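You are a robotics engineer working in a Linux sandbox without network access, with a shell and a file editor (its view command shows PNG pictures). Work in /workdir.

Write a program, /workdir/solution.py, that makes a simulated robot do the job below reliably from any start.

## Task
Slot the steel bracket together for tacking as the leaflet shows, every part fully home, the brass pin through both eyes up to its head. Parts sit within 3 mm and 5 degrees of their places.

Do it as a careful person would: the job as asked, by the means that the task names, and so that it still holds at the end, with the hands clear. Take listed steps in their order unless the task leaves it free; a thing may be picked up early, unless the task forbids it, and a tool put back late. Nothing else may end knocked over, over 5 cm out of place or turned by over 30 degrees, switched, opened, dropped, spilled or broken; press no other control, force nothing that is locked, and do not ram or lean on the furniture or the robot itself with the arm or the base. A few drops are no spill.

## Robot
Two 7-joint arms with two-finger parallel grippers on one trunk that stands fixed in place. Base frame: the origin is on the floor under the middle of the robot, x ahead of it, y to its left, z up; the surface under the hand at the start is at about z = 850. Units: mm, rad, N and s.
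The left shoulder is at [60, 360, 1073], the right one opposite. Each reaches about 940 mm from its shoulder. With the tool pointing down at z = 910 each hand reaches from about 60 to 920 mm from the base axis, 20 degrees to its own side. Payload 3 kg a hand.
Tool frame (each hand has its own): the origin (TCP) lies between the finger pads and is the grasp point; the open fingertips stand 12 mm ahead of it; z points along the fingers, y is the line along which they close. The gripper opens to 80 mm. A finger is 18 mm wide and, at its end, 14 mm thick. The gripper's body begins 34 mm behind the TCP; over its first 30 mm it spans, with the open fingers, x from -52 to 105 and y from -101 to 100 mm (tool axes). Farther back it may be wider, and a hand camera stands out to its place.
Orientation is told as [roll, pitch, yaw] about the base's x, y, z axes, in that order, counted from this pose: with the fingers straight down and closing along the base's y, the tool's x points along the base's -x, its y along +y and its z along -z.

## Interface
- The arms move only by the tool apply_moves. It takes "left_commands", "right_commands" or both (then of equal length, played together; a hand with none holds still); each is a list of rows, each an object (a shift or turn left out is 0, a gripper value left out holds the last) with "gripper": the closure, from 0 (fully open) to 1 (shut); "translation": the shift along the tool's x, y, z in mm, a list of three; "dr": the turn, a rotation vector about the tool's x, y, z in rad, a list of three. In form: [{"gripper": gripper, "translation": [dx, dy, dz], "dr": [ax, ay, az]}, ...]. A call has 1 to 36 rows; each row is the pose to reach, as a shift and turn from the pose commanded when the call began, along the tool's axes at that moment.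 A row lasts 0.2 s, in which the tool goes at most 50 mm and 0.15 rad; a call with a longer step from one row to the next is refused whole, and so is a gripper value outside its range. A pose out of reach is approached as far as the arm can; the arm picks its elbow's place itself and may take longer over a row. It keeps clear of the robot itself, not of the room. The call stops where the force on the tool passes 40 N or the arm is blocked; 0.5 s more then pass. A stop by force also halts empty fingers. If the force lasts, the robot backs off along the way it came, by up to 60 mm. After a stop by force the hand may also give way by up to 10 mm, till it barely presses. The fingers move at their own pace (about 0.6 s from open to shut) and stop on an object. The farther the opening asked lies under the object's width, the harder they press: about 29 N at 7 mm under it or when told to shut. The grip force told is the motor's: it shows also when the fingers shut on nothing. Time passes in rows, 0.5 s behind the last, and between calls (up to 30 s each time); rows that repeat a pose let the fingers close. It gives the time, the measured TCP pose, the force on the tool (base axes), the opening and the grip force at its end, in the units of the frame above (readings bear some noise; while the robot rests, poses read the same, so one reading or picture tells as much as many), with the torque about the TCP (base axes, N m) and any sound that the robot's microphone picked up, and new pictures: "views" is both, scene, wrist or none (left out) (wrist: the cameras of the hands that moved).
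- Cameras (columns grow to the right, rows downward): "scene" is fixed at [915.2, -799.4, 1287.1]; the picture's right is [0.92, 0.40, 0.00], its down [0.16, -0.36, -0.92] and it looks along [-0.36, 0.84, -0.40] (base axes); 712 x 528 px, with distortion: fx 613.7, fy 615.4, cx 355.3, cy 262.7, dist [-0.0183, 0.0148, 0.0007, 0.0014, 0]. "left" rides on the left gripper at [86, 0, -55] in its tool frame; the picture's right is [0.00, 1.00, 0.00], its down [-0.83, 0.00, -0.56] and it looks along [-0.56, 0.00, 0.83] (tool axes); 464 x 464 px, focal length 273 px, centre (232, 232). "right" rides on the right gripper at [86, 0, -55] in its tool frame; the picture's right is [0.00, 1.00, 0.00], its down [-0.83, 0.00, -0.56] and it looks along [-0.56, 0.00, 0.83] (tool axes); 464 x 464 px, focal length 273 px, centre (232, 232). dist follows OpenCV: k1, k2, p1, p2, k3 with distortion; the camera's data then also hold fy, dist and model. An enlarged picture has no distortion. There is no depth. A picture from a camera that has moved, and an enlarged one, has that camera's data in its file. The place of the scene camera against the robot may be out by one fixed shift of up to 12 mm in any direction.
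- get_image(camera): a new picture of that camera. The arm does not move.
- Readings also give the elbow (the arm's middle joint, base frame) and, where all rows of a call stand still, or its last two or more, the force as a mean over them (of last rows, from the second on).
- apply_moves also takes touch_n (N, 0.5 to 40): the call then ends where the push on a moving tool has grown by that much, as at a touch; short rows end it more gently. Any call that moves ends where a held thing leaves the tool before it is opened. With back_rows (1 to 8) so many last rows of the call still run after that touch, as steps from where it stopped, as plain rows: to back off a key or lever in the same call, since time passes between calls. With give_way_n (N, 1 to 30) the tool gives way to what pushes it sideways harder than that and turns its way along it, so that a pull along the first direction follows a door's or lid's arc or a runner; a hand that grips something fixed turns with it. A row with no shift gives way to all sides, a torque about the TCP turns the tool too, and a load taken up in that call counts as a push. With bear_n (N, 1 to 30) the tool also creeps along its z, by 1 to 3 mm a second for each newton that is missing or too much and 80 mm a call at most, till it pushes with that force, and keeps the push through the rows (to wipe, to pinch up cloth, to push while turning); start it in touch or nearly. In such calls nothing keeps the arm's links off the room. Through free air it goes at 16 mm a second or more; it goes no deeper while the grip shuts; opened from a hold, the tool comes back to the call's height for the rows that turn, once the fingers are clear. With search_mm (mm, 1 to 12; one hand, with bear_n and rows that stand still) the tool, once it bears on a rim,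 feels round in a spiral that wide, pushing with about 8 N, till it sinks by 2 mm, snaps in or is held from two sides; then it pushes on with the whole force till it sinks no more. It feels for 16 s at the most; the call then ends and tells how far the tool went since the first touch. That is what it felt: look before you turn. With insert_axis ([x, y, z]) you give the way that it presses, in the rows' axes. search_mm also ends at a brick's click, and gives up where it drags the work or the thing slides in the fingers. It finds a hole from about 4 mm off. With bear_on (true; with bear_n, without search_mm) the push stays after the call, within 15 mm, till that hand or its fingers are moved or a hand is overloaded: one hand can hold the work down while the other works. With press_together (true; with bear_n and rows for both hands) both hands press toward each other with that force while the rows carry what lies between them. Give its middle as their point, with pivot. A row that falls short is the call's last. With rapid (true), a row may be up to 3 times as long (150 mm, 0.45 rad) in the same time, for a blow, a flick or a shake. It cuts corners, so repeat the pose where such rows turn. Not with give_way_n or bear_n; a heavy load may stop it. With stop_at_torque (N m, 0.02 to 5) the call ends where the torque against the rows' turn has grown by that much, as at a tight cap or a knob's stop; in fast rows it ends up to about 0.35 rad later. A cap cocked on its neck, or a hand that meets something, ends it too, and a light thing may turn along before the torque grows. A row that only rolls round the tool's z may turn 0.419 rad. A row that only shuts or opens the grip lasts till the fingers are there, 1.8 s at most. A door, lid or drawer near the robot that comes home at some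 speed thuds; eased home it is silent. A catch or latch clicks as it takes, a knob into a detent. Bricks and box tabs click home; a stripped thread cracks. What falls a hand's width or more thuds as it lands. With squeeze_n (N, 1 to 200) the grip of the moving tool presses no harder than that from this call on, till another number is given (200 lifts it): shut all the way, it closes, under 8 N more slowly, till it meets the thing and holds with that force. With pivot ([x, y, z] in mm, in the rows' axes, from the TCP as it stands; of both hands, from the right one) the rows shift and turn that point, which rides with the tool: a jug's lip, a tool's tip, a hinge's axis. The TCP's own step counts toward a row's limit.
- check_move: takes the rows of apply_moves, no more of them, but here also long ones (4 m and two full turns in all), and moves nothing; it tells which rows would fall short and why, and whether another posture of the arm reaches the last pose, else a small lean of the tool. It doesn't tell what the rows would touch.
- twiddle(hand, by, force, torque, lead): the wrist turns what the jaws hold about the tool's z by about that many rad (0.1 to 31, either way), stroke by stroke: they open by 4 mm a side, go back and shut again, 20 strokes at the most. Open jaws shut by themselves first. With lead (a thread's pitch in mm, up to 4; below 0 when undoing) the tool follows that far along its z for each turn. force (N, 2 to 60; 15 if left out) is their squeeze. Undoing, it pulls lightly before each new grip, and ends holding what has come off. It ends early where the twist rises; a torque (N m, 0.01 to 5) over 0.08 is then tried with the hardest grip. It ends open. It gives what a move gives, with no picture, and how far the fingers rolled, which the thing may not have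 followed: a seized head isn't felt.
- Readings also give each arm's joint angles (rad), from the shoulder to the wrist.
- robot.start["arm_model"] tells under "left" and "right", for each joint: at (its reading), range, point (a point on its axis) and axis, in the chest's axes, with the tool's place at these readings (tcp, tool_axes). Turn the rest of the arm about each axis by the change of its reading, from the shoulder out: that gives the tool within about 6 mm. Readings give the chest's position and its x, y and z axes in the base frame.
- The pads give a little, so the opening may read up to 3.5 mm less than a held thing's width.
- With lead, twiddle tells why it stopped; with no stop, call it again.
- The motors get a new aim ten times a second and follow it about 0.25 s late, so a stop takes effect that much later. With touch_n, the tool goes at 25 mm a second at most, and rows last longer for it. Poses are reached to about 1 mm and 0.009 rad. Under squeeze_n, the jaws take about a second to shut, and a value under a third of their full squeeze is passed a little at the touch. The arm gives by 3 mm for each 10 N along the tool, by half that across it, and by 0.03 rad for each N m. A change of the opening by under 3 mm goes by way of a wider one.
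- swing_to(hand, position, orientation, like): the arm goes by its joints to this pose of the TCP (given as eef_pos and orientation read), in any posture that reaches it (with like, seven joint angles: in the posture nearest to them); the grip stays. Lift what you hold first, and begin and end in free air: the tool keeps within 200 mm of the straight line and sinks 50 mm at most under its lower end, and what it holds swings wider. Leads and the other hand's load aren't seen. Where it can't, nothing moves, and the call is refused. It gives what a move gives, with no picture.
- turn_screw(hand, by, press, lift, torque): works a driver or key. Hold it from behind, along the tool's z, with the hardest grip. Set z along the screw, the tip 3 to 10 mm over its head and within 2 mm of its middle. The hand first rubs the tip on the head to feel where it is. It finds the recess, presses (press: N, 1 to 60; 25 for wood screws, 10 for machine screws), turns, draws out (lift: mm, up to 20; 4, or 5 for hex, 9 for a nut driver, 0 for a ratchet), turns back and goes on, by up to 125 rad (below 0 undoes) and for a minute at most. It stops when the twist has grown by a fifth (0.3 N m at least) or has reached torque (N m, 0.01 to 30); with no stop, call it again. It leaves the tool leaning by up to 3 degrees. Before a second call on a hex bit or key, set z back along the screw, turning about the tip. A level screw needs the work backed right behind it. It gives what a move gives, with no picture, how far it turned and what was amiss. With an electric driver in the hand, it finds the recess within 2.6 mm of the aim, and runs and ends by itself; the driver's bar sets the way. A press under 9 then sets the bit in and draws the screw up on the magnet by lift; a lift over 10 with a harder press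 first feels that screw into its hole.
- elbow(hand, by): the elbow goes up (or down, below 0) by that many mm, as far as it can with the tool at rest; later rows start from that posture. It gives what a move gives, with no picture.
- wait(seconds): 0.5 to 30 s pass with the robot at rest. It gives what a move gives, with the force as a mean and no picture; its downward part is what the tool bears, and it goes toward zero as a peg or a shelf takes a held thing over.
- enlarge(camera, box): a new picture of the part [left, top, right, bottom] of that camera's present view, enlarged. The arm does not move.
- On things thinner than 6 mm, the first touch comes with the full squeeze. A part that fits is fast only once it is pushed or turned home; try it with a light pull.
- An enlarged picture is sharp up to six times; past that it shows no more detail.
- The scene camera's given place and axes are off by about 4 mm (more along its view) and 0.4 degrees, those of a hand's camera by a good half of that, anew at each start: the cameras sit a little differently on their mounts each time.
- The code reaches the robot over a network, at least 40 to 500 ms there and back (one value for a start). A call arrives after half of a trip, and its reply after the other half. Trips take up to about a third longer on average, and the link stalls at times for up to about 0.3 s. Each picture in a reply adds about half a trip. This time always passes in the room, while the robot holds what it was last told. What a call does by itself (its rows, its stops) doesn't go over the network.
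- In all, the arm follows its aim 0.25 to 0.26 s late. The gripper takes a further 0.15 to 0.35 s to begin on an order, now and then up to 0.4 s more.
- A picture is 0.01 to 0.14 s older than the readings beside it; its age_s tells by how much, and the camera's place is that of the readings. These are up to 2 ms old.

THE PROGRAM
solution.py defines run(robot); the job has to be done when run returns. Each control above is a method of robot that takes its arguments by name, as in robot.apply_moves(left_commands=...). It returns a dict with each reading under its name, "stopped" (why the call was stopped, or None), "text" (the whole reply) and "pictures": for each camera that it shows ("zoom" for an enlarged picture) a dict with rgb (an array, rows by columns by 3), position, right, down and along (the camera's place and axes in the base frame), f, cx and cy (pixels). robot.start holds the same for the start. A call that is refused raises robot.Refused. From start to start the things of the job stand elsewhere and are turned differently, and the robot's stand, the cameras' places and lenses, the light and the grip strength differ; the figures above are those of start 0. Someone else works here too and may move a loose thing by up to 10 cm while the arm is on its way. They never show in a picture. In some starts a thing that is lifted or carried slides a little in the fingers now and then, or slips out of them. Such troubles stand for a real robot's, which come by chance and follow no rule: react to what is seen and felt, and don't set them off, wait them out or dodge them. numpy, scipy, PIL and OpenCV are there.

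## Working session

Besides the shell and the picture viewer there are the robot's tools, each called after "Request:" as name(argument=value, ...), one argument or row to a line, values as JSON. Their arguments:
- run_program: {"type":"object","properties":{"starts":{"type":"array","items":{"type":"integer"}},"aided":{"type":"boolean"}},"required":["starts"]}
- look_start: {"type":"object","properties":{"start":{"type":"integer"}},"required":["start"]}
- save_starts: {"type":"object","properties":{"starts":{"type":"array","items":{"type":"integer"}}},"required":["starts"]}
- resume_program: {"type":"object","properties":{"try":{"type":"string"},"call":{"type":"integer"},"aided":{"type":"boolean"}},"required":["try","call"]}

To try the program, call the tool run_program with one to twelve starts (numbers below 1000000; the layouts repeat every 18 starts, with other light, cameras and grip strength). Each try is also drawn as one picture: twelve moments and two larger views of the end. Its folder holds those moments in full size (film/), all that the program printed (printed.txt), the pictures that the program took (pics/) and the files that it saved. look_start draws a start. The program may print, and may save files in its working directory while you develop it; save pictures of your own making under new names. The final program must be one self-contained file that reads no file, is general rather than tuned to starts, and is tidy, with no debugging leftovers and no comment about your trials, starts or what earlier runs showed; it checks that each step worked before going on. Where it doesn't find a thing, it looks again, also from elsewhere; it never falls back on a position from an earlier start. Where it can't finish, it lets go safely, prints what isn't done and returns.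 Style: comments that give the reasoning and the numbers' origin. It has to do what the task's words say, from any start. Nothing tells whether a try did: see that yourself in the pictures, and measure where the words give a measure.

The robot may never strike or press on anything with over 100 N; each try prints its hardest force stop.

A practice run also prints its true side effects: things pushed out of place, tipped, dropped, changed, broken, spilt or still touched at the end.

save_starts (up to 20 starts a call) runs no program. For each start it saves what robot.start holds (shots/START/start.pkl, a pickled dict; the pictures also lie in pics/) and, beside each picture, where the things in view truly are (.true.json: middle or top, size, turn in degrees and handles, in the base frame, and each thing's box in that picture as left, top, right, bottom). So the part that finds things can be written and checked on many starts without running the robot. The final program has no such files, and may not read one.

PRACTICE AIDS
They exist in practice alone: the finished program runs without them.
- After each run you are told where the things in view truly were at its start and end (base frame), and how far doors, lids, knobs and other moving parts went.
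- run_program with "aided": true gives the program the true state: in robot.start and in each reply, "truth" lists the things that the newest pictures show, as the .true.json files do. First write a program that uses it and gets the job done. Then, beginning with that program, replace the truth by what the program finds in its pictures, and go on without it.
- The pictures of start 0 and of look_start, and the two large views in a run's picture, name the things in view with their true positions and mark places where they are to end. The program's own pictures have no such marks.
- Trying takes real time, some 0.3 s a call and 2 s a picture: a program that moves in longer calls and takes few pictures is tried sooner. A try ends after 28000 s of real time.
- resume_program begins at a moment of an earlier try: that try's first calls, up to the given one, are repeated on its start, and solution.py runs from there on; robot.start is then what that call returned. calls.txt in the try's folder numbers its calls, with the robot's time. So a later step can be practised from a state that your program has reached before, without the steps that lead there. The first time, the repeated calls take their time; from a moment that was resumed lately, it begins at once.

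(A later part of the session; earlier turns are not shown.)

Request:
run_program(
  starts=[162,163,164,165,166,167,168,169,170,171,172,173],
)

```text
start 162: the program ran to its end; ended at 716 s after 322 calls; force stops 0; side effects: none; picture: runs/034_start162/film.png
truly, at the start (base frame, mm): slotted foot plate middle [643.0, -218.0, 854.0], turned 9.0 degrees; long web middle [436.0, 16.0, 894.0], turned -45.0 degrees; toe gusset middle [524.0, -74.0, 888.0], turned -45.0 degrees; eye lug middle [588.0, -10.0, 888.0], turned -45.0 degrees; bolt boss middle [662.0, -201.0, 869.0], turned -106.0 degrees; long web middle [468.0, 48.0, 894.0], turned -45.0 degrees; toe gusset middle [556.0, -42.0, 888.0], turned -45.0 degrees; eye lug middle [620.0, 22.0, 888.0], turned -45.0 degrees; bolt boss middle [588.0, -161.0, 869.0], turned -64.0 degrees; cross rib middle [500.0, 79.0, 887.0], turned -45.0 degrees; cross rib middle [532.0, 111.0, 887.0], turned -45.0 degrees; cross rib middle [564.0, 142.0, 887.0], turned -45.0 degrees; slotted deck middle [614.0, 191.0, 876.0], turned -45.0 degrees; brass lining pin middle [726.0, 138.0, 872.0], turned 45.0 degrees; plate rack board middle [571.0, 86.0, 862.0], turned -45.0 degrees; clamp screw middle [866.0, -336.0, 948.0], turned to -240.0 degrees (shut -1440.0, open 1440.0)
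truly, at the end (base frame, mm): slotted foot plate middle [481.0, -218.0, 854.0], turned -15.0 degrees; long web middle [476.0, -235.0, 883.0], turned -15.0 degrees; toe gusset middle [546.0, -235.0, 876.0], turned -15.0 degrees; eye lug middle [465.0, -213.0, 934.0], turned -105.0 degrees; bolt boss middle [567.0, -197.0, 861.0], turned -106.0 degrees; long web middle [486.0, -200.0, 883.0], turned -15.0 degrees; toe gusset middle [416.0, -200.0, 876.0], turned 165.0 degrees; eye lug middle [496.0, -221.0, 934.0], turned -105.0 degrees; bolt boss middle [395.0, -238.0, 861.0], turned 10.0 degrees; cross rib middle [439.0, -206.0, 883.0], turned -105.0 degrees; cross rib middle [481.0, -217.0, 883.0], turned -105.0 degrees; cross rib middle [524.0, -229.0, 883.0], turned -105.0 degrees; slotted deck middle [481.0, -217.0, 912.0], turned -15.0 degrees; brass lining pin middle [487.0, -219.0, 940.0], turned 75.0 degrees
truly, parts that move: clamp screw turns from -1440 (shut) to 1440 (open) degrees: -240 at the start, -240 to -240 on the way, -240 at the end; clamp pad slides from -7 (shut) to 7 (open) mm: -1.2 at the start, -1.2 to -1.2 on the way, -1.2 at the end
The bracket is together, ready for tacking.

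start 163: the program ran to its end; ended at 768 s after 340 calls; force stops 0; side effects: none; picture: runs/034_start163/film.png
truly, at the start (base frame, mm): slotted foot plate middle [752.0, -189.0, 854.0], turned -141.0 degrees; long web middle [470.0, -39.0, 894.0], turned -45.0 degrees; toe gusset middle [559.0, -128.0, 888.0], turned -45.0 degrees; eye lug middle [622.0, -64.0, 888.0], turned -45.0 degrees; bolt boss middle [696.0, -93.0, 861.0], turned 76.0 degrees; long web middle [502.0, -7.0, 894.0], turned -45.0 degrees; toe gusset middle [591.0, -96.0, 888.0], turned -45.0 degrees; eye lug middle [654.0, -32.0, 888.0], turned -45.0 degrees; bolt boss middle [793.0, -64.0, 861.0], turned 19.0 degrees; cross rib middle [534.0, 25.0, 887.0], turned -45.0 degrees; cross rib middle [566.0, 57.0, 887.0], turned -45.0 degrees; cross rib middle [598.0, 88.0, 887.0], turned -45.0 degrees; slotted deck middle [647.0, 138.0, 876.0], turned -45.0 degrees; brass lining pin middle [759.0, 85.0, 872.0], turned 45.0 degrees; plate rack board middle [605.0, 32.0, 862.0], turned -45.0 degrees; clamp screw middle [902.0, -371.0, 948.0], turned to -240.0 degrees (shut -1440.0, open 1440.0)
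truly, at the end (base frame, mm): slotted foot plate middle [461.0, -241.0, 854.0], turned -141.0 degrees; long web middle [450.0, -227.0, 883.0], turned 39.0 degrees; toe gusset middle [514.0, -199.0, 876.0], turned 39.0 degrees; eye lug middle [449.0, -251.0, 934.0], turned -51.0 degrees; bolt boss middle [427.0, -323.0, 861.0], turned 56.0 degrees; long web middle [473.0, -255.0, 883.0], turned 39.0 degrees; toe gusset middle [409.0, -283.0, 876.0], turned -141.0 degrees; eye lug middle [474.0, -231.0, 934.0], turned -51.0 degrees; bolt boss middle [496.0, -159.0, 861.0], turned 41.0 degrees; cross rib middle [462.0, -241.0, 883.0], turned -51.0 degrees; cross rib middle [496.0, -214.0, 883.0], turned -51.0 degrees; cross rib middle [427.0, -268.0, 883.0], turned -51.0 degrees; slotted deck middle [461.0, -241.0, 912.0], turned -141.0 degrees; brass lining pin middle [465.0, -238.0, 940.0], turned 129.0 degrees
truly, parts that move: clamp screw turns from -1440 (shut) to 1440 (open) degrees: -240 at the start, -240 to -240 on the way, -240 at the end; clamp pad slides from -7 (shut) to 7 (open) mm: -1.2 at the start, -1.2 to -1.2 on the way, -1.2 at the end; clamp arm slides from -20 (shut) to 60 (open) mm: 0.5 at the start, 0.5 to 0.6 on the way, 0.6 at the end
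The bracket is together, ready for tacking.

start 164: the program ran to its end; ended at 910 s after 342 calls; force stops 0; side effects: none; picture: runs/034_start164/film.png
truly, at the start (base frame, mm): slotted foot plate middle [727.0, -231.0, 854.0], turned 89.0 degrees; long web middle [505.0, -4.0, 894.0], turned -45.0 degrees; toe gusset middle [594.0, -93.0, 888.0], turned -45.0 degrees; eye lug middle [657.0, -29.0, 888.0], turned -45.0 degrees; bolt boss middle [687.0, -106.0, 861.0], turned 23.0 degrees; long web middle [537.0, 28.0, 894.0], turned -45.0 degrees; toe gusset middle [626.0, -61.0, 888.0], turned -45.0 degrees; eye lug middle [689.0, 3.0, 888.0], turned -45.0 degrees; bolt boss middle [732.0, -182.0, 869.0], turned -35.0 degrees; cross rib middle [569.0, 60.0, 887.0], turned -45.0 degrees; cross rib middle [601.0, 92.0, 887.0], turned -45.0 degrees; cross rib middle [633.0, 123.0, 887.0], turned -45.0 degrees; slotted deck middle [682.0, 173.0, 876.0], turned -45.0 degrees; brass lining pin middle [794.0, 120.0, 872.0], turned 45.0 degrees; plate rack board middle [640.0, 67.0, 862.0], turned -45.0 degrees; clamp screw middle [937.0, -336.0, 948.0], turned to -240.0 degrees (shut -1440.0, open 1440.0)
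truly, at the end (base frame, mm): slotted foot plate middle [468.0, -169.0, 854.0], turned 133.0 degrees; long web middle [455.0, -181.0, 883.0], turned -47.0 degrees; toe gusset middle [513.0, -218.0, 876.0], turned -47.0 degrees; eye lug middle [457.0, -157.0, 934.0], turned 43.0 degrees; bolt boss middle [384.0, -140.0, 861.0], turned 22.0 degrees; long web middle [481.0, -157.0, 883.0], turned -47.0 degrees; eye lug middle [479.0, -181.0, 934.0], turned 43.0 degrees; bolt boss middle [551.0, -198.0, 861.0], turned -33.0 degrees; cross rib middle [438.0, -136.0, 883.0], turned 43.0 degrees; cross rib middle [468.0, -169.0, 883.0], turned 43.0 degrees; cross rib middle [498.0, -201.0, 883.0], turned -137.0 degrees; slotted deck middle [468.0, -169.0, 912.0], turned -47.0 degrees; brass lining pin middle [472.0, -173.0, 940.0], turned 43.0 degrees
truly, parts that move: clamp screw turns from -1440 (shut) to 1440 (open) degrees: -240 at the start, -240 to -240 on the way, -240 at the end; clamp pad slides from -7 (shut) to 7 (open) mm: -1.2 at the start, -1.2 to -1.2 on the way, -1.2 at the end
The bracket is together, ready for tacking.

start 165: the program ran to its end; ended at 558 s after 277 calls; force stops 0; side effects: none; picture: runs/034_start165/film.png
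truly, at the start (base frame, mm): slotted foot plate middle [613.0, -326.0, 854.0], turned -132.0 degrees; long web middle [391.0, -118.0, 894.0], turned -44.0 degrees; toe gusset middle [482.0, -206.0, 888.0], turned -44.0 degrees; eye lug middle [544.0, -140.0, 888.0], turned -44.0 degrees; bolt boss middle [683.0, -264.0, 869.0], turned -160.0 degrees; long web middle [423.0, -86.0, 894.0], turned -44.0 degrees; toe gusset middle [513.0, -173.0, 888.0], turned -44.0 degrees; eye lug middle [575.0, -108.0, 888.0], turned -44.0 degrees; bolt boss middle [708.0, -115.0, 861.0], turned -64.0 degrees; cross rib middle [454.0, -53.0, 887.0], turned -44.0 degrees; cross rib middle [485.0, -21.0, 887.0], turned -44.0 degrees; cross rib middle [517.0, 11.0, 887.0], turned -44.0 degrees; slotted deck middle [565.0, 62.0, 876.0], turned -44.0 degrees; brass lining pin middle [678.0, 11.0, 872.0], turned 46.0 degrees; plate rack board middle [525.0, -45.0, 862.0], turned -44.0 degrees; bracket leaflet middle [870.0, 49.0, 983.0], turned -45.0 degrees
truly, at the end (base frame, mm): slotted foot plate middle [613.0, -326.0, 854.0], turned -132.0 degrees; long web middle [626.0, -338.0, 883.0], turned -132.0 degrees; toe gusset middle [568.0, -376.0, 876.0], turned -132.0 degrees; eye lug middle [602.0, -338.0, 934.0], turned -42.0 degrees; bolt boss middle [592.0, -412.0, 861.0], turned -156.0 degrees; long web middle [599.0, -314.0, 883.0], turned -132.0 degrees; toe gusset middle [658.0, -276.0, 876.0], turned 48.0 degrees; eye lug middle [623.0, -314.0, 934.0], turned -42.0 degrees; bolt boss middle [635.0, -240.0, 861.0], turned -93.0 degrees; cross rib middle [613.0, -326.0, 883.0], turned -42.0 degrees; cross rib middle [642.0, -293.0, 883.0], turned -42.0 degrees; cross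 rib middle [583.0, -358.0, 883.0], turned -42.0 degrees; slotted deck middle [613.0, -326.0, 912.0], turned -132.0 degrees; brass lining pin middle [617.0, -321.0, 940.0], turned -43.0 degrees
truly, parts that move: clamp screw turns from -1440 (shut) to 1440 (open) degrees: -240 at the start, -240 to -240 on the way, -240 at the end; clamp pad slides from -7 (shut) to 7 (open) mm: -1.2 at the start, -1.2 to -1.2 on the way, -1.2 at the end; clamp arm slides from -20 (shut) to 60 (open) mm: 0.5 at the start, 0.5 to 0.5 on the way, 0.5 at the end
The bracket is together, ready for tacking.

start 166: the program ran to its end; ended at 875 s after 363 calls; force stops 0; side effects: none; picture: runs/034_start166/film.png
truly, at the start (base frame, mm): slotted foot plate middle [775.0, -192.0, 854.0], turned 59.0 degrees; long web middle [541.0, 32.0, 894.0], turned -45.0 degrees; toe gusset middle [630.0, -57.0, 888.0], turned -45.0 degrees; eye lug middle [693.0, 7.0, 888.0], turned -45.0 degrees; bolt boss middle [850.0, -4.0, 861.0], turned 153.0 degrees; long web middle [573.0, 64.0, 894.0], turned -45.0 degrees; toe gusset middle [662.0, -25.0, 888.0], turned -45.0 degrees; eye lug middle [725.0, 39.0, 888.0], turned -45.0 degrees; bolt boss middle [684.0, -114.0, 861.0], turned 102.0 degrees; cross rib middle [605.0, 96.0, 887.0], turned -45.0 degrees; cross rib middle [636.0, 127.0, 887.0], turned -45.0 degrees; cross rib middle [668.0, 159.0, 887.0], turned -45.0 degrees; slotted deck middle [718.0, 209.0, 876.0], turned -45.0 degrees; brass lining pin middle [830.0, 156.0, 872.0], turned 45.0 degrees; plate rack board middle [675.0, 103.0, 862.0], turned -45.0 degrees
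truly, at the end (base frame, mm): slotted foot plate middle [523.0, -193.0, 854.0], turned 48.0 degrees; long web middle [510.0, -181.0, 883.0], turned -132.0 degrees; toe gusset middle [478.0, -243.0, 876.0], turned -132.0 degrees; eye lug middle [533.0, -182.0, 934.0], turned -42.0 degrees; bolt boss middle [544.0, -108.0, 861.0], turned 33.0 degrees; long web middle [536.0, -206.0, 883.0], turned -132.0 degrees; toe gusset middle [568.0, -144.0, 876.0], turned 47.0 degrees; eye lug middle [512.0, -205.0, 934.0], turned -42.0 degrees; bolt boss middle [501.0, -279.0, 861.0], turned 103.0 degrees; cross rib middle [553.0, -161.0, 883.0], turned 138.0 degrees; cross rib middle [494.0, -226.0, 883.0], turned -42.0 degrees; cross rib middle [523.0, -193.0, 883.0], turned -42.0 degrees; slotted deck middle [523.0, -193.0, 912.0], turned -132.0 degrees; brass lining pin middle [526.0, -189.0, 940.0], turned -42.0 degrees
truly, parts that move: clamp screw turns from -1440 (shut) to 1440 (open) degrees: -240 at the start, -240 to -240 on the way, -240 at the end; clamp pad slides from -7 (shut) to 7 (open) mm: -1.2 at the start, -1.2 to -1.2 on the way, -1.2 at the end; clamp arm slides from -20 (shut) to 60 (open) mm: 0.6 at the start, 0.6 to 0.6 on the way, 0.6 at the end
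The bracket is together, ready for tacking.

start 167: the program ran to its end; ended at 694 s after 319 calls; force stops 0; side effects: none; picture: runs/034_start167/film.png
truly, at the start (base frame, mm): slotted foot plate middle [773.0, -119.0, 854.0], turned 123.0 degrees; long web middle [482.0, 13.0, 894.0], turned -45.0 degrees; toe gusset middle [570.0, -76.0, 888.0], turned -45.0 degrees; eye lug middle [633.0, -12.0, 888.0], turned -45.0 degrees; bolt boss middle [713.0, -63.0, 869.0], turned 6.0 degrees; long web middle [513.0, 45.0, 894.0], turned -45.0 degrees; toe gusset middle [602.0, -45.0, 888.0], turned -45.0 degrees; eye lug middle [665.0, 20.0, 888.0], turned -45.0 degrees; bolt boss middle [851.0, 28.0, 861.0], turned 146.0 degrees; cross rib middle [545.0, 76.0, 887.0], turned -45.0 degrees; cross rib middle [577.0, 108.0, 887.0], turned -45.0 degrees; cross rib middle [609.0, 140.0, 887.0], turned -45.0 degrees; slotted deck middle [659.0, 189.0, 876.0], turned -45.0 degrees; brass lining pin middle [771.0, 136.0, 872.0], turned 45.0 degrees; plate rack board middle [616.0, 83.0, 862.0], turned -45.0 degrees; bracket leaflet middle [940.0, 190.0, 983.0], turned -44.0 degrees
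truly, at the end (base frame, mm): slotted foot plate middle [476.0, -193.0, 854.0], turned 123.0 degrees; long web middle [461.0, -202.0, 883.0], turned -57.0 degrees; toe gusset middle [513.0, -248.0, 876.0], turned -57.0 degrees; eye lug middle [485.0, -206.0, 934.0], turned 33.0 degrees; bolt boss middle [554.0, -235.0, 861.0], turned 8.0 degrees; long web middle [491.0, -183.0, 883.0], turned -57.0 degrees; eye lug middle [467.0, -179.0, 934.0], turned 33.0 degrees; bolt boss middle [398.0, -150.0, 861.0], turned 150.0 degrees; cross rib middle [452.0, -156.0, 883.0], turned 33.0 degrees; cross rib middle [476.0, -193.0, 883.0], turned 33.0 degrees; cross rib middle [500.0, -229.0, 883.0], turned 33.0 degrees; slotted deck middle [476.0, -193.0, 912.0], turned -57.0 degrees; brass lining pin middle [479.0, -197.0, 940.0], turned 33.0 degrees
truly, parts that move: clamp screw turns from -1440 (shut) to 1440 (open) degrees: -240 at the start, -240 to -240 on the way, -240 at the end; clamp pad slides from -7 (shut) to 7 (open) mm: -1.2 at the start, -1.2 to -1.2 on the way, -1.2 at the end; clamp arm slides from -20 (shut) to 60 (open) mm: 0.5 at the start, 0.5 to 0.5 on the way, 0.5 at the end
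The bracket is together, ready for tacking.

start 168: the program ran to its end; ended at 1066 s after 390 calls; force stops 0; side effects: none; picture: runs/034_start168/film.png
truly, at the start (base frame, mm): slotted foot plate middle [792.0, -188.0, 854.0], turned -38.0 degrees; long web middle [505.0, 14.0, 894.0], turned -47.0 degrees; toe gusset middle [591.0, -78.0, 888.0], turned -47.0 degrees; eye lug middle [656.0, -16.0, 888.0], turned -47.0 degrees; bolt boss middle [768.0, -195.0, 869.0], turned 67.0 degrees; long web middle [538.0, 45.0, 894.0], turned -47.0 degrees; toe gusset middle [624.0, -47.0, 888.0], turned -47.0 degrees; eye lug middle [689.0, 15.0, 888.0], turned -47.0 degrees; bolt boss middle [728.0, -76.0, 861.0], turned 59.0 degrees; cross rib middle [571.0, 76.0, 887.0], turned -47.0 degrees; cross rib middle [604.0, 106.0, 887.0], turned -47.0 degrees; cross rib middle [637.0, 137.0, 887.0], turned -47.0 degrees; slotted deck middle [688.0, 185.0, 876.0], turned -47.0 degrees; brass lining pin middle [798.0, 129.0, 872.0], turned 43.0 degrees; plate rack board middle [642.0, 80.0, 862.0], turned -47.0 degrees; bracket leaflet middle [976.0, 156.0, 983.0], turned -45.0 degrees
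truly, at the end (base frame, mm): slotted foot plate middle [485.0, -172.0, 854.0], turned -50.0 degrees; long web middle [471.0, -183.0, 883.0], turned -50.0 degrees; toe gusset middle [528.0, -223.0, 876.0], turned -50.0 degrees; eye lug middle [475.0, -159.0, 934.0], turned 40.0 degrees; bolt boss middle [402.0, -139.0, 861.0], turned 57.0 degrees; long web middle [499.0, -160.0, 883.0], turned -50.0 degrees; toe gusset middle [442.0, -120.0, 876.0], turned 130.0 degrees; eye lug middle [495.0, -183.0, 934.0], turned 41.0 degrees; bolt boss middle [568.0, -204.0, 861.0], turned -35.0 degrees; cross rib middle [514.0, -205.0, 883.0], turned 40.0 degrees; cross rib middle [485.0, -171.0, 883.0], turned 40.0 degrees; cross rib middle [457.0, -138.0, 883.0], turned -140.0 degrees; slotted deck middle [485.0, -171.0, 912.0], turned -50.0 degrees; brass lining pin middle [489.0, -176.0, 940.0], turned 41.0 degrees
truly, parts that move: clamp screw turns from -1440 (shut) to 1440 (open) degrees: -240 at the start, -240 to -240 on the way, -240 at the end; clamp pad slides from -7 (shut) to 7 (open) mm: -1.2 at the start, -1.2 to -1.2 on the way, -1.2 at the end; clamp arm slides from -20 (shut) to 60 (open) mm: 0.5 at the start, 0.5 to 0.5 on the way, 0.5 at the end
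The bracket is together, ready for tacking.

start 169: the program ran to its end; ended at 715 s after 321 calls; force stops 0; side effects: none; picture: runs/034_start169/film.png
truly, at the start (base frame, mm): slotted foot plate middle [751.0, -70.0, 854.0], turned 47.0 degrees; long web middle [452.0, 29.0, 894.0], turned -47.0 degrees; toe gusset middle [538.0, -63.0, 888.0], turned -47.0 degrees; eye lug middle [603.0, -1.0, 888.0], turned -47.0 degrees; bolt boss middle [748.0, -9.0, 869.0], turned 74.0 degrees; long web middle [484.0, 60.0, 894.0], turned -47.0 degrees; toe gusset middle [571.0, -32.0, 888.0], turned -47.0 degrees; eye lug middle [636.0, 30.0, 888.0], turned -47.0 degrees; bolt boss middle [601.0, -110.0, 861.0], turned -94.0 degrees; cross rib middle [517.0, 91.0, 887.0], turned -47.0 degrees; cross rib middle [550.0, 121.0, 887.0], turned -47.0 degrees; cross rib middle [583.0, 152.0, 887.0], turned -47.0 degrees; slotted deck middle [634.0, 200.0, 876.0], turned -47.0 degrees; brass lining pin middle [744.0, 144.0, 872.0], turned 43.0 degrees; plate rack board middle [588.0, 95.0, 862.0], turned -47.0 degrees; bracket leaflet middle [940.0, 191.0, 983.0], turned -45.0 degrees
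truly, at the end (base frame, mm): slotted foot plate middle [525.0, -221.0, 854.0], turned 14.0 degrees; long web middle [520.0, -204.0, 883.0], turned 14.0 degrees; toe gusset middle [590.0, -205.0, 876.0], turned 14.0 degrees; eye lug middle [540.0, -217.0, 934.0], turned -76.0 degrees; bolt boss middle [590.0, -161.0, 861.0], turned 73.0 degrees; long web middle [529.0, -239.0, 883.0], turned 14.0 degrees; toe gusset middle [460.0, -237.0, 876.0], turned -166.0 degrees; eye lug middle [510.0, -225.0, 934.0], turned -76.0 degrees; bolt boss middle [459.0, -281.0, 861.0], turned -153.0 degrees; cross rib middle [482.0, -232.0, 883.0], turned -76.0 degrees; cross rib middle [525.0, -221.0, 883.0], turned -76.0 degrees; cross rib middle [568.0, -210.0, 883.0], turned -76.0 degrees; slotted deck middle [525.0, -221.0, 912.0], turned 14.0 degrees; brass lining pin middle [519.0, -223.0, 940.0], turned -66.0 degrees
truly, parts that move: clamp screw turns from -1440 (shut) to 1440 (open) degrees: -240 at the start, -240 to -240 on the way, -240 at the end; clamp pad slides from -7 (shut) to 7 (open) mm: -1.2 at the start, -1.2 to -1.2 on the way, -1.2 at the end; clamp arm slides from -20 (shut) to 60 (open) mm: 0.5 at the start, 0.5 to 0.5 on the way, 0.5 at the end
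The bracket is together, ready for tacking.

start 170: the program ran to its end; ended at 694 s after 304 calls; force stops 0; side effects: none; picture: runs/034_start170/film.png
truly, at the start (base frame, mm): slotted foot plate middle [607.0, -323.0, 854.0], turned -124.0 degrees; long web middle [400.0, -110.0, 894.0], turned -45.0 degrees; toe gusset middle [489.0, -199.0, 888.0], turned -45.0 degrees; eye lug middle [552.0, -134.0, 888.0], turned -45.0 degrees; bolt boss middle [587.0, -254.0, 869.0], turned 47.0 degrees; long web middle [431.0, -78.0, 894.0], turned -45.0 degrees; toe gusset middle [520.0, -167.0, 888.0], turned -45.0 degrees; eye lug middle [583.0, -103.0, 888.0], turned -45.0 degrees; bolt boss middle [680.0, -133.0, 861.0], turned -130.0 degrees; cross rib middle [463.0, -46.0, 887.0], turned -45.0 degrees; cross rib middle [495.0, -14.0, 887.0], turned -45.0 degrees; cross rib middle [527.0, 18.0, 887.0], turned -45.0 degrees; slotted deck middle [576.0, 67.0, 876.0], turned -45.0 degrees; brass lining pin middle [688.0, 14.0, 872.0], turned 45.0 degrees; plate rack board middle [534.0, -39.0, 862.0], turned -45.0 degrees; clamp screw middle [831.0, -442.0, 948.0], turned to -240.0 degrees (shut -1440.0, open 1440.0)
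truly, at the end (base frame, mm): slotted foot plate middle [601.0, -321.0, 854.0], turned -123.0 degrees; long web middle [586.0, -311.0, 883.0], turned -123.0 degrees; toe gusset middle [564.0, -377.0, 876.0], turned -124.0 degrees; eye lug middle [592.0, -335.0, 934.0], turned -33.0 degrees; bolt boss middle [593.0, -409.0, 861.0], turned 27.0 degrees; long web middle [616.0, -331.0, 883.0], turned -123.0 degrees; toe gusset middle [638.0, -265.0, 876.0], turned 56.0 degrees; eye lug middle [609.0, -308.0, 934.0], turned -33.0 degrees; bolt boss middle [609.0, -233.0, 861.0], turned 119.0 degrees; cross rib middle [625.0, -285.0, 883.0], turned -33.0 degrees; cross rib middle [601.0, -321.0, 883.0], turned -33.0 degrees; cross rib middle [577.0, -358.0, 883.0], turned -33.0 degrees; slotted deck middle [601.0, -321.0, 912.0], turned -123.0 degrees; brass lining pin middle [604.0, -317.0, 940.0], turned 148.0 degrees
truly, parts that move: clamp screw turns from -1440 (shut) to 1440 (open) degrees: -240 at the start, -240 to -240 on the way, -240 at the end; clamp pad slides from -7 (shut) to 7 (open) mm: -1.2 at the start, -1.2 to -1.2 on the way, -1.2 at the end; clamp arm slides from -20 (shut) to 60 (open) mm: 0.5 at the start, 0.5 to 0.5 on the way, 0.5 at the end
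The bracket is together, ready for tacking.

start 171: the program ran to its end; ended at 891 s after 382 calls; force stops 0; side effects: none; picture: runs/034_start171/film.png
truly, at the start (base frame, mm): slotted foot plate middle [800.0, -143.0, 854.0], turned -9.0 degrees; long web middle [449.0, -46.0, 894.0], turned -44.0 degrees; toe gusset middle [540.0, -133.0, 888.0], turned -44.0 degrees; eye lug middle [602.0, -68.0, 888.0], turned -44.0 degrees; bolt boss middle [744.0, -233.0, 862.0], turned -7.0 degrees; long web middle [481.0, -13.0, 894.0], turned -44.0 degrees; toe gusset middle [571.0, -101.0, 888.0], turned -44.0 degrees; eye lug middle [633.0, -35.0, 888.0], turned -44.0 degrees; bolt boss middle [816.0, -89.0, 869.0], turned 86.0 degrees; cross rib middle [512.0, 19.0, 887.0], turned -44.0 degrees; cross rib middle [543.0, 51.0, 887.0], turned -44.0 degrees; cross rib middle [575.0, 84.0, 887.0], turned -44.0 degrees; slotted deck middle [623.0, 134.0, 876.0], turned -44.0 degrees; brass lining pin middle [736.0, 83.0, 872.0], turned 46.0 degrees; plate rack board middle [583.0, 27.0, 862.0], turned -44.0 degrees; clamp screw middle [902.0, -371.0, 948.0], turned to -240.0 degrees (shut -1440.0, open 1440.0)
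truly, at the end (base frame, mm): slotted foot plate middle [682.0, -271.0, 854.0], turned 38.0 degrees; long web middle [670.0, -256.0, 883.0], turned 38.0 degrees; toe gusset middle [629.0, -312.0, 876.0], turned -142.0 degrees; eye lug middle [669.0, -280.0, 934.0], turned -52.0 degrees; bolt boss middle [717.0, -190.0, 861.0], turned 2.0 degrees; long web middle [693.0, -285.0, 883.0], turned 38.0 degrees; toe gusset middle [734.0, -229.0, 876.0], turned 38.0 degrees; eye lug middle [694.0, -261.0, 934.0], turned -52.0 degrees; bolt boss middle [647.0, -352.0, 861.0], turned 151.0 degrees; cross rib middle [682.0, -270.0, 883.0], turned -52.0 degrees; cross rib middle [647.0, -298.0, 883.0], turned -52.0 degrees; cross rib middle [716.0, -243.0, 883.0], turned -52.0 degrees; slotted deck middle [682.0, -271.0, 912.0], turned 38.0 degrees; brass lining pin middle [686.0, -267.0, 940.0], turned -55.0 degrees
truly, parts that move: clamp screw turns from -1440 (shut) to 1440 (open) degrees: -240 at the start, -240 to -240 on the way, -240 at the end; clamp pad slides from -7 (shut) to 7 (open) mm: -1.2 at the start, -1.2 to -1.2 on the way, -1.2 at the end; clamp arm slides from -20 (shut) to 60 (open) mm: 0.5 at the start, 0.5 to 0.6 on the way, 0.6 at the end
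The bracket is together, ready for tacking.

start 172: the program ran to its end; ended at 950 s after 358 calls; force stops 0; side effects: none; picture: runs/034_start172/film.png
truly, at the start (base frame, mm): slotted foot plate middle [804.0, -104.0, 854.0], turned 138.0 degrees; long web middle [422.0, -81.0, 894.0], turned -43.0 degrees; toe gusset middle [515.0, -166.0, 888.0], turned -43.0 degrees; eye lug middle [575.0, -100.0, 888.0], turned -43.0 degrees; bolt boss middle [775.0, -35.0, 869.0], turned 157.0 degrees; long web middle [453.0, -48.0, 894.0], turned -43.0 degrees; toe gusset middle [545.0, -133.0, 888.0], turned -43.0 degrees; eye lug middle [606.0, -67.0, 888.0], turned -43.0 degrees; bolt boss middle [658.0, 175.0, 861.0], turned -148.0 degrees; cross rib middle [483.0, -15.0, 887.0], turned -43.0 degrees; cross rib middle [514.0, 18.0, 887.0], turned -43.0 degrees; cross rib middle [545.0, 51.0, 887.0], turned -43.0 degrees; slotted deck middle [592.0, 102.0, 876.0], turned -43.0 degrees; brass lining pin middle [706.0, 54.0, 872.0], turned 47.0 degrees; plate rack board middle [554.0, -5.0, 862.0], turned -43.0 degrees; clamp screw middle [866.0, -407.0, 948.0], turned to -240.0 degrees (shut -1440.0, open 1440.0)
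truly, at the end (base frame, mm): slotted foot plate middle [703.0, -215.0, 854.0], turned 136.0 degrees; long web middle [691.0, -227.0, 883.0], turned -44.0 degrees; toe gusset middle [655.0, -168.0, 876.0], turned 136.0 degrees; eye lug middle [575.0, -100.0, 888.0], turned -43.0 degrees; bolt boss middle [447.0, -187.0, 862.0], turned -174.0 degrees; long web middle [716.0, -202.0, 883.0], turned -44.0 degrees; toe gusset middle [751.0, -261.0, 876.0], turned -44.0 degrees; eye lug middle [605.0, -67.0, 888.0], turned -43.0 degrees; bolt boss middle [658.0, 175.0, 861.0], turned -148.0 degrees; cross rib middle [672.0, -184.0, 883.0], turned -134.0 degrees; cross rib middle [703.0, -215.0, 883.0], turned -134.0 degrees; cross rib middle [735.0, -245.0, 883.0], turned -134.0 degrees; slotted deck middle [592.0, 102.0, 876.0], turned -43.0 degrees; brass lining pin middle [706.0, 54.0, 872.0], turned -112.0 degrees
truly, parts that move: clamp screw turns from -1440 (shut) to 1440 (open) degrees: -240 at the start, -240 to -240 on the way, -240 at the end; clamp arm slides from -20 (shut) to 60 (open) mm: 0.5 at the start, 0.5 to 0.5 on the way, 0.5 at the end; clamp pad slides from -7 (shut) to 7 (open) mm: -1.2 at the start, -1.2 to -1.2 on the way, -1.2 at the end
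Stopped: a boss is not to be seen. Not done: boss, boss, deck, lug, lug, pin.

start 173: the program ran to its end; ended at 1066 s after 432 calls; force stops 0; side effects: none; picture: runs/034_start173/film.png
truly, at the start (base frame, mm): slotted foot plate middle [846.0, -83.0, 854.0], turned 78.0 degrees; long web middle [541.0, 32.0, 894.0], turned -45.0 degrees; toe gusset middle [630.0, -57.0, 888.0], turned -45.0 degrees; eye lug middle [693.0, 7.0, 888.0], turned -45.0 degrees; bolt boss middle [827.0, -217.0, 861.0], turned 169.0 degrees; long web middle [573.0, 64.0, 894.0], turned -45.0 degrees; toe gusset middle [662.0, -25.0, 888.0], turned -45.0 degrees; eye lug middle [725.0, 39.0, 888.0], turned -45.0 degrees; bolt boss middle [849.0, -100.0, 869.0], turned -148.0 degrees; cross rib middle [605.0, 95.0, 887.0], turned -45.0 degrees; cross rib middle [636.0, 127.0, 887.0], turned -45.0 degrees; cross rib middle [668.0, 159.0, 887.0], turned -45.0 degrees; slotted deck middle [718.0, 209.0, 876.0], turned -45.0 degrees; brass lining pin middle [830.0, 156.0, 872.0], turned 45.0 degrees; plate rack board middle [675.0, 103.0, 862.0], turned -45.0 degrees; bracket leaflet middle [1011.0, 191.0, 983.0], turned -45.0 degrees
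truly, at the end (base frame, mm): slotted foot plate middle [533.0, -190.0, 854.0], turned 49.0 degrees; long web middle [520.0, -178.0, 883.0], turned -131.0 degrees; toe gusset middle [490.0, -241.0, 876.0], turned -131.0 degrees; eye lug middle [523.0, -201.0, 934.0], turned -41.0 degrees; bolt boss middle [514.0, -277.0, 861.0], turned -143.0 degrees; long web middle [547.0, -201.0, 883.0], turned -131.0 degrees; toe gusset middle [577.0, -139.0, 876.0], turned 49.0 degrees; eye lug middle [544.0, -177.0, 934.0], turned -41.0 degrees; bolt boss middle [553.0, -103.0, 861.0], turned -159.0 degrees; cross rib middle [533.0, -190.0, 883.0], turned -41.0 degrees; cross rib middle [505.0, -223.0, 883.0], turned 139.0 degrees; cross rib middle [562.0, -156.0, 883.0], turned -41.0 degrees; slotted deck middle [534.0, -189.0, 912.0], turned -131.0 degrees; brass lining pin middle [530.0, -194.0, 940.0], turned 139.0 degrees
truly, parts that move: clamp screw turns from -1440 (shut) to 1440 (open) degrees: -240 at the start, -240 to -240 on the way, -240 at the end; clamp pad slides from -7 (shut) to 7 (open) mm: -1.2 at the start, -1.2 to -1.2 on the way, -1.2 at the end; clamp arm slides from -20 (shut) to 60 (open) mm: 0.5 at the start, 0.5 to 0.6 on the way, 0.6 at the end
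The bracket is together, ready for tacking.
```

```bash
cd /workdir; cmp solution.py dev/bak34/solution.py && echo same; cat dev/q1.py; echo ----; cat dev/q2.py; echo ----; cat dev/sheet.py; ls -d */034* 034* 2>/dev/null | head -30
```

```text
same
from dbg import *
import json,os
ims=[cv2.imread(f)[...,::-1] for f in sorted(glob.glob('/workdir/runs/032_start159/pics/*.png'))[-4:]]
show(ims,4,(330,330))
for s in range(150,162):
    fs=sorted(glob.glob(f'/workdir/runs/032_start{s}/pics/*.json')); out=[]
    for f in fs:
        d=json.load(open(f)); p=d.get('position') or d.get('camera',{}).get('position')
        if '_left' in f and p[2]>1180 and p[1]>0: out.append(os.path.basename(f)[:3])
    print(s,len(fs),'left high views',out)
----
from dbg import *
import json,os
ims=[]
for s,a,b in eval(sys.argv[1]):
    for f in sorted(glob.glob(f'/workdir/runs/{s}/pics/*.png')):
        n=int(os.path.basename(f)[:3])
        if a<=n<=b:
            d=json.load(open(f[:-3]+'json')); C=np.eye(4); C[:3]=np.c_[d['right'],d['down'],d['along'],d['position']]; T=C@inv(LENS)
            if len(sys.argv)<3: print(s[-3:],os.path.basename(f)[:-4],T[:3,3].round(),T[:3,2].round(2),T[:3,0].round(2))
            im=cv2.imread(f)[...,::-1].copy(); cv2.putText(im,s[-3:]+':%d'%n,(4,28),0,1,(255,255,0),2); ims.append(im)
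show(ims,7,(225,225))
----
import sys,glob,cv2,numpy as np,json,os
from PIL import Image
d=sys.argv[1]; a,b,st=map(int,sys.argv[2:5]); sz=int(sys.argv[5]) if len(sys.argv)>5 else 160
fs=[f for f in sorted(glob.glob(f'/workdir/runs/{d}/pics/*.png')) if a<=int(os.path.basename(f).split('_')[0])<=b][::st]
cols=1600//sz; rows=(len(fs)+cols-1)//cols; out=np.zeros((rows*sz,cols*sz,3),np.uint8)
for k,f in enumerate(fs):
    im=cv2.resize(cv2.imread(f),(sz,sz),interpolation=cv2.INTER_AREA); cv2.putText(im,os.path.basename(f)[:5],(2,12),0,.45,(0,255,255)); out[k//cols*sz:][:sz,k%cols*sz:][:,:sz]=im
cv2.imwrite('/workdir/pics/v.png',out); print(len(fs))
runs/034_start162
runs/034_start163
runs/034_start164
runs/034_start165
runs/034_start166
runs/034_start167
runs/034_start168
runs/034_start169
runs/034_start170
runs/034_start171
runs/034_start172
runs/034_start173
```

```bash
cd /workdir; ls runs/034_start172; ls runs/034_start172/pics/*.png | wc -l; cat runs/034_start172/printed.txt; tail -5 runs/034_start172/calls.txt; for s in $(seq 162 173); do echo "$s pics $(ls runs/034_start$s/pics/*.png | wc -l) calls $(wc -l < runs/034_start$s/calls.txt) :: $(cat runs/034_start$s/printed.txt | tr '\n' '|' | cut -c1-200)"; done; grep -il -E "thud|left the tool|slip" runs/034_start*/calls.txt; head -5 runs/034_start172/calls.txt
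```

```text
calls.txt
film
film.png
pics
printed.txt
solution.py
158
Stopped: a boss is not to be seen. Not done: boss, boss, deck, lug, lug, pin.
354 935.1 s apply_moves
355 935.2 s enlarge
356 942.4 s apply_moves
357 942.5 s enlarge
358 949.5 s apply_moves
162 pics 132 calls 322 :: The bracket is together, ready for tacking.|
163 pics 140 calls 340 :: The bracket is together, ready for tacking.|
164 pics 137 calls 342 :: The bracket is together, ready for tacking.|
165 pics 119 calls 277 :: The bracket is together, ready for tacking.|
166 pics 144 calls 363 :: The bracket is together, ready for tacking.|
167 pics 132 calls 319 :: The bracket is together, ready for tacking.|
168 pics 153 calls 390 :: The bracket is together, ready for tacking.|
169 pics 130 calls 321 :: The bracket is together, ready for tacking.|
170 pics 129 calls 304 :: The bracket is together, ready for tacking.|
171 pics 150 calls 382 :: The bracket is together, ready for tacking.|
172 pics 158 calls 358 :: Stopped: a boss is not to be seen. Not done: boss, boss, deck, lug, lug, pin.|
173 pics 168 calls 432 :: The bracket is together, ready for tacking.|
1 3.6 s apply_moves
2 5.8 s apply_moves
3 5.8 s get_image
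4 9.1 s apply_moves
5 13.5 s apply_moves
```

```bash
cd /workdir/dev; python3 - <<'E'
import glob,cv2,numpy as np
rows=[]
for s in (164,167):
    fs=sorted(glob.glob(f'/workdir/runs/034_start{s}/pics/*.png'))[-4:]
    print(fs)
    rows.append(np.hstack([cv2.resize(cv2.imread(f),(400,400)) for f in fs]))
cv2.imwrite('/workdir/pics/end_164_167.png',np.vstack(rows))
E
```

```text
['/workdir/runs/034_start164/pics/382_zoom.png', '/workdir/runs/034_start164/pics/386_zoom.png', '/workdir/runs/034_start164/pics/388_zoom.png', '/workdir/runs/034_start164/pics/391_zoom.png']
['/workdir/runs/034_start167/pics/351_zoom.png', '/workdir/runs/034_start167/pics/355_zoom.png', '/workdir/runs/034_start167/pics/358_zoom.png', '/workdir/runs/034_start167/pics/361_zoom.png']
```

View /workdir/pics/end_164_167.png

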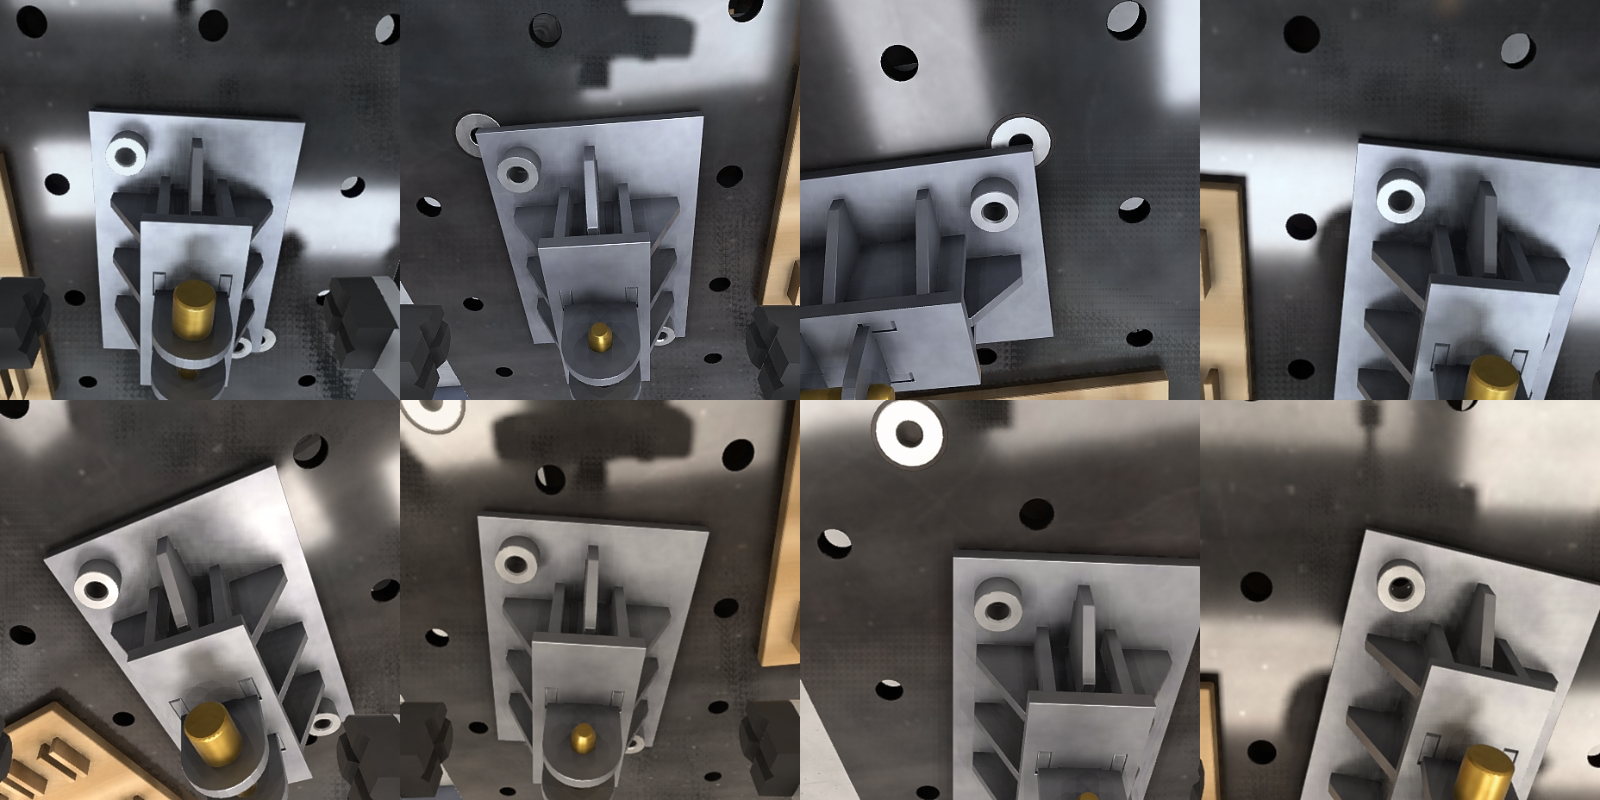

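View /workdir/runs/034_start172/film.png

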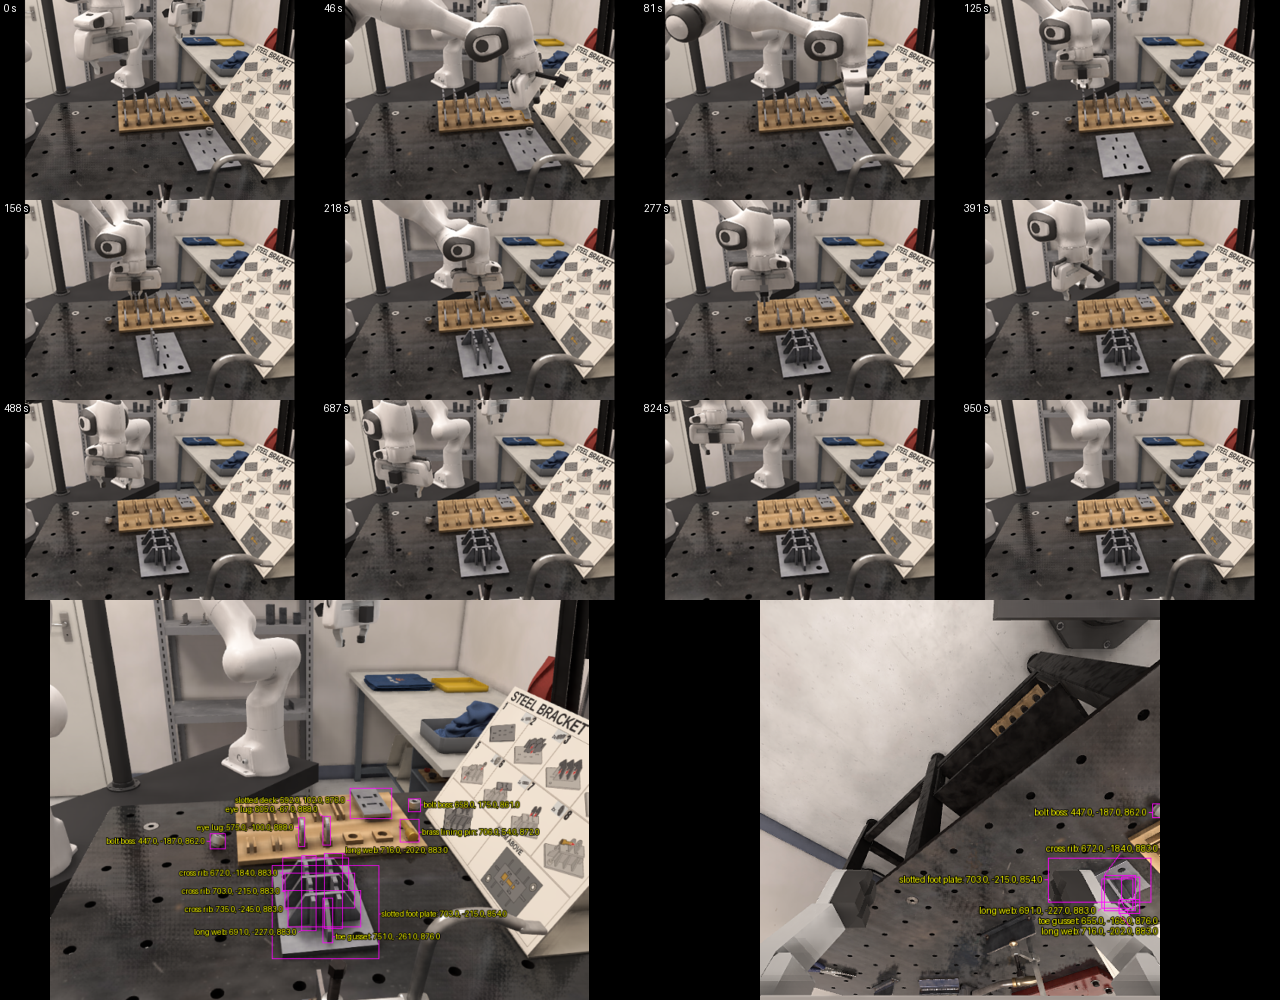

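```bash
cd /workdir/dev; python3 sheet.py 034_start172 190 420 1 133
```

```text
90
```

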